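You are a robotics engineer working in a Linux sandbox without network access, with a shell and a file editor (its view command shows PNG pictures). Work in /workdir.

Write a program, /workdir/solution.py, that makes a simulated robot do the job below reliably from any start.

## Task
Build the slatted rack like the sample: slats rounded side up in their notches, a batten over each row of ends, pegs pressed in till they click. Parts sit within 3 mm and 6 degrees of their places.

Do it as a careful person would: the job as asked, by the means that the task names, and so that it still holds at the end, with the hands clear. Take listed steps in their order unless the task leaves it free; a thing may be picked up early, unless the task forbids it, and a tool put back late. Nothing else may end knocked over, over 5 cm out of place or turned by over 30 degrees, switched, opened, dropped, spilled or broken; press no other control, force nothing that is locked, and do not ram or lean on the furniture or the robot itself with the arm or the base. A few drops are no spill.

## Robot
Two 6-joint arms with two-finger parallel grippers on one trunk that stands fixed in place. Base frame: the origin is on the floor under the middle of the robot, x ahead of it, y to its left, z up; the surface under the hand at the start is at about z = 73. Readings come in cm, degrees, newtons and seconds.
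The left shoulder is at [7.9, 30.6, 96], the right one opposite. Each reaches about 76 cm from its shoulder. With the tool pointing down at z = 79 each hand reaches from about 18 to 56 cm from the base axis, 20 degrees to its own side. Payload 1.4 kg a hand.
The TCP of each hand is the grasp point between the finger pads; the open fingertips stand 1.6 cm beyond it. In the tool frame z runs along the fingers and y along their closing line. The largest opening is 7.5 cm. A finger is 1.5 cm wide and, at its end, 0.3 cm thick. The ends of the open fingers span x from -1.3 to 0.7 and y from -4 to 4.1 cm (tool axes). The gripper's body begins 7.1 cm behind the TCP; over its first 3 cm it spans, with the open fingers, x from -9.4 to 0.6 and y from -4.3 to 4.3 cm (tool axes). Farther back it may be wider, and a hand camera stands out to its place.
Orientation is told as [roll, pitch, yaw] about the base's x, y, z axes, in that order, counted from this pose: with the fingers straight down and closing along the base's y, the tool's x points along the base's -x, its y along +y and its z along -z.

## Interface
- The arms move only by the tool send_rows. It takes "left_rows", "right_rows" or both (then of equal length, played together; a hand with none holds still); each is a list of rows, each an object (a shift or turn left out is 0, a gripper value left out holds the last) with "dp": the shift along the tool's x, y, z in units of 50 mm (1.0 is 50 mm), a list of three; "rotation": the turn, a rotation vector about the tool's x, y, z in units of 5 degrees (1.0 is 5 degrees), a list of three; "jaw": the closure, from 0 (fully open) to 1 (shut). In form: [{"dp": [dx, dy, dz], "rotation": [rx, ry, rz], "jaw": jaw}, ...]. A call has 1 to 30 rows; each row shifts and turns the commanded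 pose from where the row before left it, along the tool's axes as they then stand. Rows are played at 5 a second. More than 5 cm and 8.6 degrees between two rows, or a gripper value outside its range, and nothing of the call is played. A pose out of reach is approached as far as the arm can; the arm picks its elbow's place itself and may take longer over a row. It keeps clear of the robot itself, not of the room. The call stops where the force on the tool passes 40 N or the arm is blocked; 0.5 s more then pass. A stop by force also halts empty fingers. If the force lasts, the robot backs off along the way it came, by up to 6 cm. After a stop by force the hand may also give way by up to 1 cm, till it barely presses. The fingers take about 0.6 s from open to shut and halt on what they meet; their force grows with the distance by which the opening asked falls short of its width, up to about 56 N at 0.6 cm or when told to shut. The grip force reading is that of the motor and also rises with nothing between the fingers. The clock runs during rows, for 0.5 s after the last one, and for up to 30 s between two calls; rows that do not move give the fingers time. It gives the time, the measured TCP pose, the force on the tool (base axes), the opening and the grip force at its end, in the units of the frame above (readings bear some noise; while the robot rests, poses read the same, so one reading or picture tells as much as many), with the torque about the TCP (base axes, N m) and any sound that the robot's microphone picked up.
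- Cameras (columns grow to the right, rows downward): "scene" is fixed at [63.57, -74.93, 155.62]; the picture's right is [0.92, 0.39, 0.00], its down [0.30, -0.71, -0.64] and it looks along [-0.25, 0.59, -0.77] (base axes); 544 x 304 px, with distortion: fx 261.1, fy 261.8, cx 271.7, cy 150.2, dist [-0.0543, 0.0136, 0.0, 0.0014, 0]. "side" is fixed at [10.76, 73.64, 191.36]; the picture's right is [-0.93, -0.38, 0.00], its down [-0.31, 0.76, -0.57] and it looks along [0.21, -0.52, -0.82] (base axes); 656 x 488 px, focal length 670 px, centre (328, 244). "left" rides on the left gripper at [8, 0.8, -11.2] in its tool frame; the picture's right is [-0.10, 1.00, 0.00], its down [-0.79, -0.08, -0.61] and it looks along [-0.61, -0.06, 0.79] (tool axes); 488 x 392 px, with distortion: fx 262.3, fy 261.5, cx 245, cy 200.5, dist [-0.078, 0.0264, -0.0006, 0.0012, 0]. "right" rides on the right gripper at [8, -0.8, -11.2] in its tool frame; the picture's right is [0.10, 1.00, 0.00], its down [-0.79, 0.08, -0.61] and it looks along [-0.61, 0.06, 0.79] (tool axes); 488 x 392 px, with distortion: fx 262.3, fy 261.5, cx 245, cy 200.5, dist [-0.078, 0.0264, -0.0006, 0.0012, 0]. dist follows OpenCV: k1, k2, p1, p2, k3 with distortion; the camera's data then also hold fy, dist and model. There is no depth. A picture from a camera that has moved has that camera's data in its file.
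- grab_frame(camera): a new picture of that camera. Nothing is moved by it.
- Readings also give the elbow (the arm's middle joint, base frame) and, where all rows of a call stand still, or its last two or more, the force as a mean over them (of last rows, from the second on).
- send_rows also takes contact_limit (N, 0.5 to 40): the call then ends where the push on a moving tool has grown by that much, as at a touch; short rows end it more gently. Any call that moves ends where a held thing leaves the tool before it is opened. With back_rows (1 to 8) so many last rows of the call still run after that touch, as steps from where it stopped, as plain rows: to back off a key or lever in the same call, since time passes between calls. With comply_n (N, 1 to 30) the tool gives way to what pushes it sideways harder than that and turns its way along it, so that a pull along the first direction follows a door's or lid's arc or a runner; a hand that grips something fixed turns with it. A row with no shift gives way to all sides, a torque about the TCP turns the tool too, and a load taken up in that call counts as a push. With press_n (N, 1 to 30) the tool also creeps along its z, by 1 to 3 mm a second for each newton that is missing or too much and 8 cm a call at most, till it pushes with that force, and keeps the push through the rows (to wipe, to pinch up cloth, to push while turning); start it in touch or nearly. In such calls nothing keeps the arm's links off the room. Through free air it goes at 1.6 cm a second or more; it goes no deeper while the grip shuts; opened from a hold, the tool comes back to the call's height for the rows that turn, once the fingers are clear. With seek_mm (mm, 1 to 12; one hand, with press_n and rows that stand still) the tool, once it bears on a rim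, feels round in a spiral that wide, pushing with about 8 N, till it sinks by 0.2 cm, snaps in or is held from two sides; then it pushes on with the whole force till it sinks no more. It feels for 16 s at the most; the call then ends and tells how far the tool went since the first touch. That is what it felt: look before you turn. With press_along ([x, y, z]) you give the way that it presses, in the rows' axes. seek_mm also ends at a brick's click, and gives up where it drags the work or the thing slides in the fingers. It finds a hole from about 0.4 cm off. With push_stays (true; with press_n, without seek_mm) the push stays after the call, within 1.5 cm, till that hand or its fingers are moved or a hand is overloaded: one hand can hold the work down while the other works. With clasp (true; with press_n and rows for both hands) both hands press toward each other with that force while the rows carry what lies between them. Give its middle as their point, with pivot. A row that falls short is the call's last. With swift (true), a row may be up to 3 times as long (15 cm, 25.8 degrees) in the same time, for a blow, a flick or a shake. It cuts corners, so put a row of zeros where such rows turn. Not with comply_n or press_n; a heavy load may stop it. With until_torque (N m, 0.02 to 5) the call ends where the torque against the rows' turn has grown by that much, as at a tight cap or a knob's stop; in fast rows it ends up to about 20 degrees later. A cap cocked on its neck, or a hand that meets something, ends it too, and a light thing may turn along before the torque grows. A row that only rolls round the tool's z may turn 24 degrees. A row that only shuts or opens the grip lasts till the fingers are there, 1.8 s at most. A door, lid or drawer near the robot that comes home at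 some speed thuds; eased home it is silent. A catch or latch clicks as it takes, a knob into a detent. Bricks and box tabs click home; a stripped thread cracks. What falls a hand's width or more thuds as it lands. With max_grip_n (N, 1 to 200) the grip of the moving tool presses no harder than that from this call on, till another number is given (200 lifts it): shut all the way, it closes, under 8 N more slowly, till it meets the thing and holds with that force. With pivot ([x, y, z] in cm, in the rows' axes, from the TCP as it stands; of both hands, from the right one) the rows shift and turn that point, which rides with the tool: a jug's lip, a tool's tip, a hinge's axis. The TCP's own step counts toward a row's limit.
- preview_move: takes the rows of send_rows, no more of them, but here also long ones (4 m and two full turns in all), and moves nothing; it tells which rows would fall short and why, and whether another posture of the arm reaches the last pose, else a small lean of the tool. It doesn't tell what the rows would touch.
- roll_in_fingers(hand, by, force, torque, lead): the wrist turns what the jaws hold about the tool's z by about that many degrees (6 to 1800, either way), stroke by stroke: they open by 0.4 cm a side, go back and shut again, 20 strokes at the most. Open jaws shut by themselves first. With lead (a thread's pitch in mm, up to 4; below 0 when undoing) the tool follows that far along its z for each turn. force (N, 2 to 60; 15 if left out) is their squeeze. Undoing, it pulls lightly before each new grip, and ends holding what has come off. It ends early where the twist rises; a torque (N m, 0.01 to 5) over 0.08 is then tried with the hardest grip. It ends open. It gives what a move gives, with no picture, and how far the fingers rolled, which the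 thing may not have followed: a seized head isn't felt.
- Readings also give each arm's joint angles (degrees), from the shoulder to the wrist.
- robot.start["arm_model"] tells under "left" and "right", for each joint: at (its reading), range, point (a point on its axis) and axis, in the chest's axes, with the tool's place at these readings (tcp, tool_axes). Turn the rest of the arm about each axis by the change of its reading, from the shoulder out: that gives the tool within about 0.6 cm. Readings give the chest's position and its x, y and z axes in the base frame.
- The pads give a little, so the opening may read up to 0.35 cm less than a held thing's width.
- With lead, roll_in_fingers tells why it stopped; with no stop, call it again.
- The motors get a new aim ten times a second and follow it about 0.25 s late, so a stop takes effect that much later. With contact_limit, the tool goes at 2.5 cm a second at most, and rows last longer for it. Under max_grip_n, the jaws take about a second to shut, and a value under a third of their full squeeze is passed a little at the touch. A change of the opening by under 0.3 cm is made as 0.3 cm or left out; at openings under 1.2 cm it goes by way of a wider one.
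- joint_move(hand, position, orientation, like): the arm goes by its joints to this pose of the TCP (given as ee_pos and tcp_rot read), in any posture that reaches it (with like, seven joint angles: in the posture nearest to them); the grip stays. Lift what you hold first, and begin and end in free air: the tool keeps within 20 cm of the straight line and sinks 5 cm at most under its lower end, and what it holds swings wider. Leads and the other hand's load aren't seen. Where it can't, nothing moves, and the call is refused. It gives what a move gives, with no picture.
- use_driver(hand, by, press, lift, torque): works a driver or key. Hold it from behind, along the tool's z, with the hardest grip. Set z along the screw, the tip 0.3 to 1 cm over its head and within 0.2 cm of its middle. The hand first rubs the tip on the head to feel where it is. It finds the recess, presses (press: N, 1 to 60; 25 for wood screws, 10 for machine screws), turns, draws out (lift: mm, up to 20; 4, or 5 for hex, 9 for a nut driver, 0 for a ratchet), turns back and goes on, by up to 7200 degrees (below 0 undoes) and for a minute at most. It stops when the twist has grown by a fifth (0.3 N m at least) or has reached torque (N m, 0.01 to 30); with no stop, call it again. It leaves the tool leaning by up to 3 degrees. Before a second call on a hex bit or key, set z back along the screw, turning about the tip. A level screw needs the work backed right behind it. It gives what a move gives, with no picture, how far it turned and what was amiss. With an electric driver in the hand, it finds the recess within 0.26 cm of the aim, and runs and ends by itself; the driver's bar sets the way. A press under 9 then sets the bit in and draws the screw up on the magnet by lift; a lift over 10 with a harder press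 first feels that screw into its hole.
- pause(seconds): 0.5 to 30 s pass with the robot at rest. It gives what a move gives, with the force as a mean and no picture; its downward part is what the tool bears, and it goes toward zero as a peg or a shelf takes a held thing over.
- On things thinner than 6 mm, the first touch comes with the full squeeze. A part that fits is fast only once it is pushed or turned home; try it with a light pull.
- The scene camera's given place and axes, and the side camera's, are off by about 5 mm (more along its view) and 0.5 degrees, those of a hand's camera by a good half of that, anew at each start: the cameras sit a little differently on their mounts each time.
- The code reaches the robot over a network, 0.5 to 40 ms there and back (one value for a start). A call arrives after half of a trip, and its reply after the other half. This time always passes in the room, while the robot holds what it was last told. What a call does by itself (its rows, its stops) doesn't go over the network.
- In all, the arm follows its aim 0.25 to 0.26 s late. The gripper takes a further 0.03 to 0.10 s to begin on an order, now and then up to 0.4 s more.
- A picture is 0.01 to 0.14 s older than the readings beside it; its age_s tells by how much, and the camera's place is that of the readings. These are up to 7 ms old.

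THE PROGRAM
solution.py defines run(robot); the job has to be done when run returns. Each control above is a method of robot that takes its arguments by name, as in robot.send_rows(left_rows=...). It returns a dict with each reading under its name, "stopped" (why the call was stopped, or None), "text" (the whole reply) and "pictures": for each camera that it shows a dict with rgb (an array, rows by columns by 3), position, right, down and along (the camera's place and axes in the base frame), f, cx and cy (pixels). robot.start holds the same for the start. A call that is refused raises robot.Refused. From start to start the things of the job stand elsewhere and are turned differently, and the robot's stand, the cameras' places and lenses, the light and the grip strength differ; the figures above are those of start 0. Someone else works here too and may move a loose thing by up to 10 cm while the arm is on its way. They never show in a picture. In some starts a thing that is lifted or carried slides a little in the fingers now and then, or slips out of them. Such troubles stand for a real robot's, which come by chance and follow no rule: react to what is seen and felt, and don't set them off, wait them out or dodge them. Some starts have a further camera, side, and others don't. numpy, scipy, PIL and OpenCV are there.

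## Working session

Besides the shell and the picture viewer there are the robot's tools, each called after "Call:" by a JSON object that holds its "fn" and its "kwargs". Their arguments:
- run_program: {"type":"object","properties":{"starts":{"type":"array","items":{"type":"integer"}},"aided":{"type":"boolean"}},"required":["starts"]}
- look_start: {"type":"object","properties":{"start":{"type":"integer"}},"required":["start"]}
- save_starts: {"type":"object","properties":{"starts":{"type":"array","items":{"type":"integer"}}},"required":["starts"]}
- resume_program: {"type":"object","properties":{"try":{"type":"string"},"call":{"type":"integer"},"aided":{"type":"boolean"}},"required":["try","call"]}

Start 0 reads:
clock: 0.0
left_ee_pos: [30.29, 39.11, 95.1]
left_tcp_rot: [0.5, 0.4, 0.2]
left_ft_force: [-0.2, -0.2, 0.6]
left_torque: [-0.01, 0.01, 0.02]
left_opening: 7.5
left_finger_force: 0.1
left_joint angles: [-17.3, 7.0, 0.0, 103.9, 69.5, 90.6, -17.1]
left_elbow: [10.99, 31.48, 122.19]
right_ee_pos: [28.3, -27.34, 99.78]
right_tcp_rot: [0.5, -0.1, 0.1]
right_ft_force: [-0.6, 0.7, 0.3]
right_torque: [0.02, 0.01, 0.01]
right_opening: 7.5
right_finger_force: 0.0
right_joint angles: [5.4, -0.9, 0.0, 101.5, 79.3, 89.5, 5.3]
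right_elbow: [7.6, -29.91, 122.39]
chest position: [-0.0, 0.01, 95.99]
chest axes: [[1.0, 0.0, 0.0], [0.0, 1.0, 0.0], [0.0, 0.0, 1.0]]
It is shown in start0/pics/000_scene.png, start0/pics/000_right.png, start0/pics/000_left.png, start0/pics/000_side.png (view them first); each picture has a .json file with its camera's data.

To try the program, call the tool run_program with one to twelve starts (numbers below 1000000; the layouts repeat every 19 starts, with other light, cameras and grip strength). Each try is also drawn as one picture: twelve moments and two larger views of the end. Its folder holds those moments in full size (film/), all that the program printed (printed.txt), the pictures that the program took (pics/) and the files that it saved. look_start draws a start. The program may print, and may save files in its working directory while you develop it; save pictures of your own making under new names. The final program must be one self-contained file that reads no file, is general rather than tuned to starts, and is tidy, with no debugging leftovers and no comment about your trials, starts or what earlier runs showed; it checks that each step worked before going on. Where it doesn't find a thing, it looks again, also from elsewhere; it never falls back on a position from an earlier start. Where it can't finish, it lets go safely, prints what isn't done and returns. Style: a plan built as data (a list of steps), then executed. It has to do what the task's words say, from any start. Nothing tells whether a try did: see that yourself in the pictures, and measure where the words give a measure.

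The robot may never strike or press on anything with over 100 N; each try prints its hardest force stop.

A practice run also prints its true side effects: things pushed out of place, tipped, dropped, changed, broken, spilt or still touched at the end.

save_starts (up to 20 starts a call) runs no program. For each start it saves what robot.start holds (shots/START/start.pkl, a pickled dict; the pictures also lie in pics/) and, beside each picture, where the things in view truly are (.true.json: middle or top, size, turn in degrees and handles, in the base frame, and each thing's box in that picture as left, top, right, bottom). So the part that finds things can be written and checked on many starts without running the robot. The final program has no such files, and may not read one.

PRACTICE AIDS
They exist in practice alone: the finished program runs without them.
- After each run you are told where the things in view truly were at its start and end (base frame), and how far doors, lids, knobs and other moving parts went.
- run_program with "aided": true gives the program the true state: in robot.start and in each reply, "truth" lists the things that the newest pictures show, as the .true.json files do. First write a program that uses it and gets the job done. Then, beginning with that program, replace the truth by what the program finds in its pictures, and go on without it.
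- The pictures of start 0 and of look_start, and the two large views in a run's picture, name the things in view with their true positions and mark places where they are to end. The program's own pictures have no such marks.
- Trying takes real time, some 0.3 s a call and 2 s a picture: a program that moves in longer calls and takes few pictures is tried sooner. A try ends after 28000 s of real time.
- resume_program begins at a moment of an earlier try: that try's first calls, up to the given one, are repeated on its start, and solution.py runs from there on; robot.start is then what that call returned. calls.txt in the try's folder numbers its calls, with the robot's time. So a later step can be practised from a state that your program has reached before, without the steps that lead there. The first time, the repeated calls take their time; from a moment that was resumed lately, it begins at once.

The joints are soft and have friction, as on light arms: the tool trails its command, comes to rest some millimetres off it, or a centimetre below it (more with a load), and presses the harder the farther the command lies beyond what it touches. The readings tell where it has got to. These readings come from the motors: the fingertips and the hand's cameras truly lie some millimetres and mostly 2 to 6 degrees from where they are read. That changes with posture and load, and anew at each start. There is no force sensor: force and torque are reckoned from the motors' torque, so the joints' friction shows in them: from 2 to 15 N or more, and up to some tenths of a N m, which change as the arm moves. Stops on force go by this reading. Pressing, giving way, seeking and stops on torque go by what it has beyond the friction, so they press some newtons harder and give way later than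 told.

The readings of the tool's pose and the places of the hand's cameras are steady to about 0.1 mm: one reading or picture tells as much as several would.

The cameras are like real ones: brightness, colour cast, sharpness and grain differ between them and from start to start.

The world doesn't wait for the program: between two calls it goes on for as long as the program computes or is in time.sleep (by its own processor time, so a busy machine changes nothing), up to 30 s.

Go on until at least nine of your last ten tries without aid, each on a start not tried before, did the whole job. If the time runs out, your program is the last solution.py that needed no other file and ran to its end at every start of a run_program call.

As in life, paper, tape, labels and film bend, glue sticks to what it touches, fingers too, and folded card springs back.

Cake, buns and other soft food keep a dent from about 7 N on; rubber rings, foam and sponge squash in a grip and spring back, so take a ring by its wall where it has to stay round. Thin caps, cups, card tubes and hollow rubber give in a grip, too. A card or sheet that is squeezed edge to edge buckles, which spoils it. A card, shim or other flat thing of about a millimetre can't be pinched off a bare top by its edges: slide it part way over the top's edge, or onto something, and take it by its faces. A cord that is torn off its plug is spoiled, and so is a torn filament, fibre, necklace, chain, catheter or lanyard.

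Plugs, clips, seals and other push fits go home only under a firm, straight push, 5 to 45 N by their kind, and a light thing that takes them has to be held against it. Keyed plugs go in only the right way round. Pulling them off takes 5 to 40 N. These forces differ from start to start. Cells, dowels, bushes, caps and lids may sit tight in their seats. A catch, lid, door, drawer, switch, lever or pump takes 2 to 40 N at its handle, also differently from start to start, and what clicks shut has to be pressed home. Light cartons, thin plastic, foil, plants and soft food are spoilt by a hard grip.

```bash
cd /workdir; ls -laR . | head -50; cat start0/pics/*.json; nproc; free -g; python3 --version
```

```text
.:
total 16
drwxr-xr-x  4 agent agent 4096 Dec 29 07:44 .
drwxr-xr-x 22 root  root  4096 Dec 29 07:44 ..
drwxr-xr-x  2 agent agent 4096 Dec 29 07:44 pics
drwxr-xr-x  3 agent agent 4096 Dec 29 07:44 start0

./pics:
total 8
drwxr-xr-x 2 agent agent 4096 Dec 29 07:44 .
drwxr-xr-x 4 agent agent 4096 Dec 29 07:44 ..

./start0:
total 12
drwxr-xr-x 3 agent agent 4096 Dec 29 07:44 .
drwxr-xr-x 4 agent agent 4096 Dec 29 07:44 ..
drwxr-xr-x 2 agent agent 4096 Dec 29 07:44 pics

./start0/pics:
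total 1308
drwxr-xr-x 2 agent agent   4096 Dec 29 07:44 .
drwxr-xr-x 3 agent agent   4096 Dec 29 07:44 ..
-rw-r--r-- 1 agent agent    275 Jan  1  1970 000_left.json
-rw-r--r-- 1 agent agent 266506 Jan  1  1970 000_left.png
-rw-r--r-- 1 agent agent    275 Jan  1  1970 000_right.json
-rw-r--r-- 1 agent agent 275185 Jan  1  1970 000_right.png
-rw-r--r-- 1 agent agent    269 Jan  1  1970 000_scene.json
-rw-r--r-- 1 agent agent 306440 Jan  1  1970 000_scene.png
-rw-r--r-- 1 agent agent    196 Jan  1  1970 000_side.json
-rw-r--r-- 1 agent agent 458112 Jan  1  1970 000_side.png
{"position": [22.37, 39.75, 106.27], "right": [0.0969, 0.9952, 0.0086], "down": [0.7925, -0.0824, 0.6044], "along": [0.6022, -0.0516, -0.7967], "f": 262.3, "cx": 245.0, "cy": 200.5, "fy": 261.5, "dist": [-0.078, 0.0264, -0.0006, 0.0012, 0], "model": "radial", "age_s": 0.029}{"position": [20.27, -28.21, 110.84], "right": [-0.0971, 0.9952, 0.0101], "down": [0.7862, 0.0706, 0.6139], "along": [0.6103, 0.0676, -0.7892], "f": 262.3, "cx": 245.0, "cy": 200.5, "fy": 261.5, "dist": [-0.078, 0.0264, -0.0006, 0.0012, 0], "model": "radial", "age_s": 0.023}{"position": [63.57, -74.93, 155.62], "right": [0.9208, 0.39, 0.0], "down": [0.2999, -0.7081, -0.6393], "along": [-0.2493, 0.5887, -0.7689], "f": 261.1, "cx": 271.7, "cy": 150.2, "fy": 261.8, "dist": [-0.0543, 0.0136, 0.0, 0.0014, 0], "model": "radial", "age_s": 0.033}{"position": [10.76, 73.64, 191.36], "right": [-0.9257, -0.3782, 0.0], "down": [-0.3116, 0.7627, -0.5667], "along": [0.2143, -0.5246, -0.8239], "f": 670.4, "cx": 328.0, "cy": 244.0, "age_s": 0.05}2
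               total        used        free      shared  buff/cache   available
Mem:               3           0           3           0           0           3
Swap:              0           0           0
Python 3.13.15
```

View /workdir/start0/pics/000_scene.png

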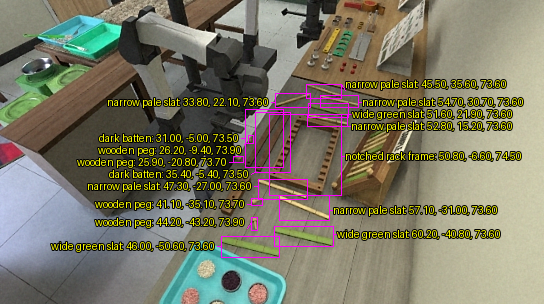

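View /workdir/start0/pics/000_right.png

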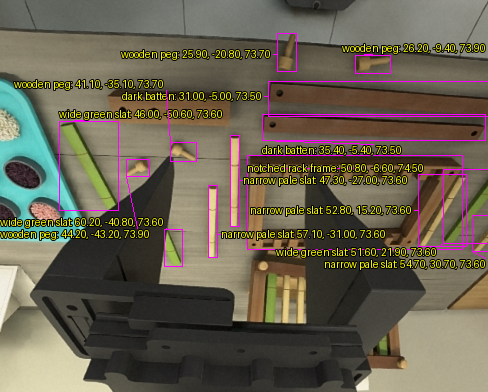

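View /workdir/start0/pics/000_left.png

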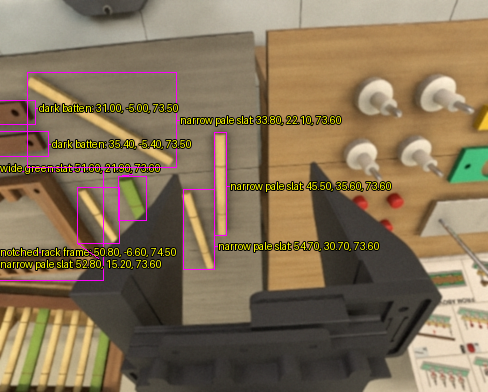

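View /workdir/start0/pics/000_side.png

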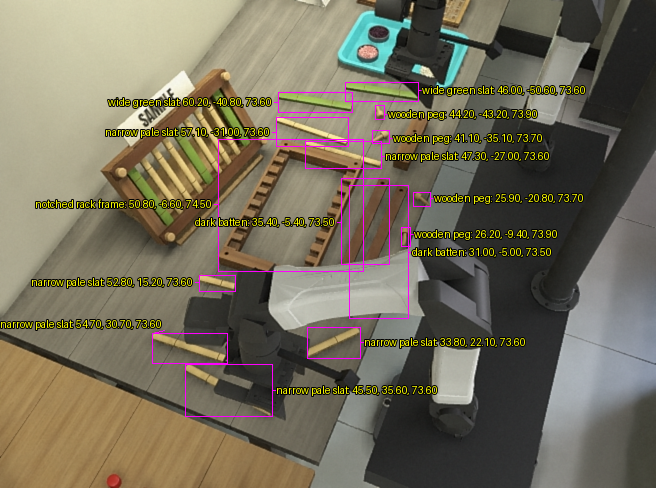

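Call:
{"fn": "save_starts", "kwargs": {"starts": [0,1,2,3,4,5,6,7,8,9,10,11,12,13,14,15,16,17,18]}}

```text
shots/0: start.pkl, pics/000_scene.true.json, pics/000_right.true.json, pics/000_left.true.json, pics/000_side.true.json
shots/1: start.pkl, pics/000_scene.true.json, pics/000_right.true.json, pics/000_left.true.json, pics/000_side.true.json
shots/2: start.pkl, pics/000_scene.true.json, pics/000_right.true.json, pics/000_left.true.json, pics/000_side.true.json
shots/3: start.pkl, pics/000_scene.true.json, pics/000_right.true.json, pics/000_left.true.json, pics/000_side.true.json
shots/4: start.pkl, pics/000_scene.true.json, pics/000_right.true.json, pics/000_left.true.json, pics/000_side.true.json
shots/5: start.pkl, pics/000_scene.true.json, pics/000_right.true.json, pics/000_left.true.json, pics/000_side.true.json
shots/6: start.pkl, pics/000_scene.true.json, pics/000_right.true.json, pics/000_left.true.json, pics/000_side.true.json
shots/7: start.pkl, pics/000_scene.true.json, pics/000_right.true.json, pics/000_left.true.json, pics/000_side.true.json
shots/8: start.pkl, pics/000_scene.true.json, pics/000_right.true.json, pics/000_left.true.json, pics/000_side.true.json
shots/9: start.pkl, pics/000_scene.true.json, pics/000_right.true.json, pics/000_left.true.json, pics/000_side.true.json
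shots/10: start.pkl, pics/000_scene.true.json, pics/000_right.true.json, pics/000_left.true.json, pics/000_side.true.json
shots/11: start.pkl, pics/000_scene.true.json, pics/000_right.true.json, pics/000_left.true.json, pics/000_side.true.json
shots/12: start.pkl, pics/000_scene.true.json, pics/000_right.true.json, pics/000_left.true.json, pics/000_side.true.json
shots/13: start.pkl, pics/000_scene.true.json, pics/000_right.true.json, pics/000_left.true.json, pics/000_side.true.json
shots/14: start.pkl, pics/000_scene.true.json, pics/000_right.true.json, pics/000_left.true.json, pics/000_side.true.json
shots/15: start.pkl, pics/000_scene.true.json, pics/000_right.true.json, pics/000_left.true.json, pics/000_side.true.json
shots/16: start.pkl, pics/000_scene.true.json, pics/000_right.true.json, pics/000_left.true.json, pics/000_side.true.json
shots/17: start.pkl, pics/000_scene.true.json, pics/000_right.true.json, pics/000_left.true.json, pics/000_side.true.json
shots/18: start.pkl, pics/000_scene.true.json, pics/000_right.true.json, pics/000_left.true.json, pics/000_side.true.json
```

```bash
cd /workdir; ls -la shots/0 shots/0/pics; cat shots/0/pics/000_side.true.json; echo; python3 -c "
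import pickle
d=pickle.load(open('shots/0/start.pkl','rb'))
for k,v in d.items():
    if k=='pictures':
        for c,p in v.items():
            print(c,{a:(b if a!='rgb' else b.shape) for a,b in p.items()})
    else: print(k,repr(v))
"; pip list 2>/dev/null
```

```text
shots/0:
total 2564
drwxr-xr-x  3 agent agent    4096 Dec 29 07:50 .
drwxr-xr-x 21 agent agent    4096 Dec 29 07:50 ..
drwxr-xr-x  2 agent agent    4096 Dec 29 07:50 pics
-rw-r--r--  1 agent agent 2609578 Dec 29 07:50 start.pkl

shots/0/pics:
total 1288
drwxr-xr-x 2 agent agent   4096 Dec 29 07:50 .
drwxr-xr-x 3 agent agent   4096 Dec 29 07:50 ..
-rw-r--r-- 1 agent agent    275 Jan  1  1970 000_left.json
-rw-r--r-- 1 agent agent 264630 Jan  1  1970 000_left.png
-rw-r--r-- 1 agent agent   2446 Jan  1  1970 000_left.true.json
-rw-r--r-- 1 agent agent    275 Jan  1  1970 000_right.json
-rw-r--r-- 1 agent agent 264255 Jan  1  1970 000_right.png
-rw-r--r-- 1 agent agent   2622 Jan  1  1970 000_right.true.json
-rw-r--r-- 1 agent agent    269 Jan  1  1970 000_scene.json
-rw-r--r-- 1 agent agent 294667 Jan  1  1970 000_scene.png
-rw-r--r-- 1 agent agent   2682 Jan  1  1970 000_scene.true.json
-rw-r--r-- 1 agent agent    196 Jan  1  1970 000_side.json
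-rw-r--r-- 1 agent agent 449413 Jan  1  1970 000_side.png
-rw-r--r-- 1 agent agent   2655 Jan  1  1970 000_side.true.json
{"time_s": 0.0, "things": [{"name": "notched rack frame", "centre": [50.8, -6.6, 74.5], "size": [35.2, 20.0, 3.0], "yaw": -88.0, "tilt": 0, "foot_top_z": [73.0, 76.0], "box": [218, 139, 363, 271]}, {"name": "wide green slat", "centre": [51.6, 21.9, 73.6], "size": [2.0, 18.6, 1.2], "yaw": -88.0, "tilt": 0, "foot_top_z": [73.0, 74.2]}, {"name": "narrow pale slat", "centre": [45.5, 35.6, 73.6], "size": [1.3, 18.6, 1.2], "yaw": -96.0, "tilt": 0, "foot_top_z": [73.0, 74.2], "box": [185, 364, 272, 416]}, {"name": "narrow pale slat", "centre": [33.8, 22.1, 73.6], "size": [1.3, 18.6, 1.2], "yaw": -41.0, "tilt": 0, "foot_top_z": [73.0, 74.2], "box": [307, 327, 360, 358]}, {"name": "narrow pale slat", "centre": [54.7, 30.7, 73.6], "size": [1.3, 18.6, 1.2], "yaw": -87.0, "tilt": 0, "foot_top_z": [73.0, 74.2], "box": [152, 333, 227, 363]}, {"name": "wide green slat", "centre": [60.2, -40.8, 73.6], "size": [2.0, 18.6, 1.2], "yaw": 99.0, "tilt": 0, "foot_top_z": [73.0, 74.2], "box": [278, 92, 352, 112]}, {"name": "narrow pale slat", "centre": [52.8, 15.2, 73.6], "size": [1.3, 18.6, 1.2], "yaw": -84.0, "tilt": 0, "foot_top_z": [73.0, 74.2], "box": [199, 275, 235, 291]}, {"name": "narrow pale slat", "centre": [47.3, -27.0, 73.6], "size": [1.3, 18.6, 1.2], "yaw": -89.0, "tilt": 0, "foot_top_z": [73.0, 74.2], "box": [305, 141, 381, 168]}, {"name": "narrow pale slat", "centre": [57.1, -31.0, 73.6], "size": [1.3, 18.6, 1.2], "yaw": -92.0, "tilt": 0, "foot_top_z": [73.0, 74.2], "box": [276, 117, 348, 146]}, {"name": "wide green slat", "centre": [46.0, -50.6, 73.6], "size": [2.0, 18.6, 1.2], "yaw": 100.0, "tilt": 0, "foot_top_z": [73.0, 74.2], "box": [345, 82, 418, 101]},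 {"name": "dark batten", "centre": [31.0, -5.0, 73.5], "size": [35.2, 2.4, 1.1], "yaw": -90.0, "tilt": 0, "foot_top_z": [73.0, 74.1], "box": [349, 185, 408, 318]}, {"name": "dark batten", "centre": [35.4, -5.4, 73.5], "size": [35.2, 2.4, 1.1], "yaw": -89.0, "tilt": 0, "foot_top_z": [73.0, 74.1], "box": [341, 178, 389, 264]}, {"name": "wooden peg", "centre": [44.2, -43.2, 73.9], "size": [1.8, 1.8, 4.2], "yaw": -57.0, "tilt": 89, "foot_top_z": [73.0, 74.8], "box": [375, 105, 384, 119]}, {"name": "wooden peg", "centre": [26.2, -9.4, 73.9], "size": [1.8, 1.8, 4.2], "yaw": 102.0, "tilt": 89, "foot_top_z": [73.0, 74.8], "box": [401, 227, 410, 246]}, {"name": "wooden peg", "centre": [25.9, -20.8, 73.7], "size": [1.8, 1.8, 4.2], "yaw": 167.0, "tilt": 75, "foot_top_z": [72.2, 75.1], "box": [413, 192, 430, 206]}, {"name": "wooden peg", "centre": [41.1, -35.1, 73.7], "size": [1.8, 1.8, 4.2], "yaw": 52.0, "tilt": 79, "foot_top_z": [72.5, 75.0], "box": [372, 130, 389, 143]}]}
stopped None
text 'clock: 0.0\nleft_ee_pos: [30.29, 39.11, 95.1]\nleft_tcp_rot: [0.5, 0.4, 0.2]\nleft_ft_force: [-0.2, -0.2, 0.6]\nleft_torque: [-0.01, 0.01, 0.02]\nleft_opening: 7.5\nleft_finger_force: 0.1\nleft_joint angles: [-17.3, 7.0, 0.0, 103.9, 69.5, 90.6, -17.1]\nleft_elbow: [10.99, 31.48, 122.19]\nright_ee_pos: [28.3, -27.34, 99.78]\nright_tcp_rot: [0.5, -0.1, 0.1]\nright_ft_force: [-0.6, 0.7, 0.3]\nright_torque: [0.02, 0.01, 0.01]\nright_opening: 7.5\nright_finger_force: 0.0\nright_joint angles: [5.4, -0.9, 0.0, 101.5, 79.3, 89.5, 5.3]\nright_elbow: [7.6, -29.91, 122.39]\nchest position: [-0.0, 0.01, 95.99]\nchest axes: [[1.0, 0.0, 0.0], [0.0, 1.0, 0.0], [0.0, 0.0, 1.0]]'
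clock 0.0
left_ee_pos [30.29, 39.11, 95.1]
left_tcp_rot [0.5, 0.4, 0.2]
left_ft_force [-0.2, -0.2, 0.6]
left_torque [-0.01, 0.01, 0.02]
left_opening 7.5
left_finger_force 0.1
left_joint angles [-17.3, 7.0, 0.0, 103.9, 69.5, 90.6, -17.1]
left_elbow [10.99, 31.48, 122.19]
right_ee_pos [28.3, -27.34, 99.78]
right_tcp_rot [0.5, -0.1, 0.1]
right_ft_force [-0.6, 0.7, 0.3]
right_torque [0.02, 0.01, 0.01]
right_opening 7.5
right_finger_force 0.0
right_joint angles [5.4, -0.9, 0.0, 101.5, 79.3, 89.5, 5.3]
right_elbow [7.6, -29.91, 122.39]
chest position [-0.0, 0.01, 95.99]
chest axes [[1.0, 0.0, 0.0], [0.0, 1.0, 0.0], [0.0, 0.0, 1.0]]
scene {'position': array([ 63.57, -74.93, 155.62]), 'right': array([0.9208, 0.39  , 0.    ]), 'down': array([ 0.2999, -0.7081, -0.6393]), 'along': array([-0.2493,  0.5887, -0.7689]), 'f': 261.1, 'cx': 271.7, 'cy': 150.2, 'fy': 261.8, 'dist': array([-0.0543,  0.0136,  0.    ,  0.0014,  0.    ]), 'model': 'radial', 'age_s': 0.033, 'rgb': (304, 544, 3)}
right {'position': array([ 20.27, -28.21, 110.84]), 'right': array([-0.0971,  0.9952,  0.0101]), 'down': array([0.7862, 0.0706, 0.6139]), 'along': array([ 0.6103,  0.0676, -0.7892]), 'f': 262.3, 'cx': 245.0, 'cy': 200.5, 'fy': 261.5, 'dist': array([-0.078 ,  0.0264, -0.0006,  0.0012,  0.    ]), 'model': 'radial', 'age_s': 0.023, 'rgb': (392, 488, 3)}
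left {'position': array([ 22.37,  39.75, 106.27]), 'right': array([0.0969, 0.9952, 0.0086]), 'down': array([ 0.7925, -0.0824,  0.6044]), 'along': array([ 0.6022, -0.0516, -0.7967]), 'f': 262.3, 'cx': 245.0, 'cy': 200.5, 'fy': 261.5, 'dist': array([-0.078 ,  0.0264, -0.0006,  0.0012,  0.    ]), 'model': 'radial', 'age_s': 0.029, 'rgb': (392, 488, 3)}
side {'position': array([ 10.76,  73.64, 191.36]), 'right': array([-0.9257, -0.3782,  0.    ]), 'down': array([-0.3116,  0.7627, -0.5667]), 'along': array([ 0.2143, -0.5246, -0.8239]), 'f': 670.4, 'cx': 328.0, 'cy': 244.0, 'age_s': 0.05, 'rgb': (488, 656, 3)}
arm_model {'left': {'at': [-17.32, 6.95, 0.0, 103.86, 69.46, 90.63, -17.13], 'range': [[-148.0, 173.0], [-88.0, 118.0], [0.0, 0.0], [2.0, 175.0], [-88.0, 88.0], [2.0, 178.0], [-118.0, 118.0]], 'point': [[6.0, 30.0, -4.09], [7.91, 30.59, 0.0], [7.91, 30.59, 0.0], [10.96, 31.54, 26.21], [34.86, 39.0, 23.11], [38.6, 40.16, 15.69], [34.8, 39.02, 12.18]], 'axis': [[0.0, 0.0, -1.0], [-0.2977, 0.9547, 0.0], [0.0, 0.0, 0.0], [-0.2977, 0.9547, 0.0], [-0.2977, 0.9547, 0.0], [0.9547, 0.2977, -0.0047], [0.0077, -0.009, 0.9999]], 'slides': [False, False, False, False, False, False, False], 'tcp': [30.3, 39.12, -0.89], 'tool_axes': [[-1.0, -0.0033, 0.0077], [-0.0032, 1.0, 0.009], [-0.0077, 0.009, -0.9999]]}, 'right': {'at': [5.38, -0.93, 0.0, 101.5, 79.26, 89.47, 5.26], 'range': [[-148.0, 173.0], [-88.0, 118.0], [0.0, 0.0], [2.0, 175.0], [-88.0, 88.0], [2.0, 178.0], [-118.0, 118.0]], 'point': [[6.0, -30.0, -4.09], [7.99, -29.81, 0.0], [7.99, -29.81, 0.0], [7.56, -29.85, 26.4], [32.64, -27.49, 27.8], [36.59, -27.12, 20.41], [32.67, -27.46, 16.87]], 'axis': [[0.0, 0.0, 1.0], [-0.0937, 0.9956, 0.0], [0.0, 0.0, 0.0], [-0.0937, 0.9956, 0.0], [-0.0937, 0.9956, 0.0], [-0.9956, -0.0937, -0.003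], [0.0022, 0.0095, -1.0]], 'slides': [False, False, False, False, False, False, False], 'tcp': [28.3, -27.34, 3.76], 'tool_axes': [[-1.0, -0.002, -0.0022], [-0.0021, 1.0, 0.0095], [0.0022, 0.0095, -1.0]]}}
```

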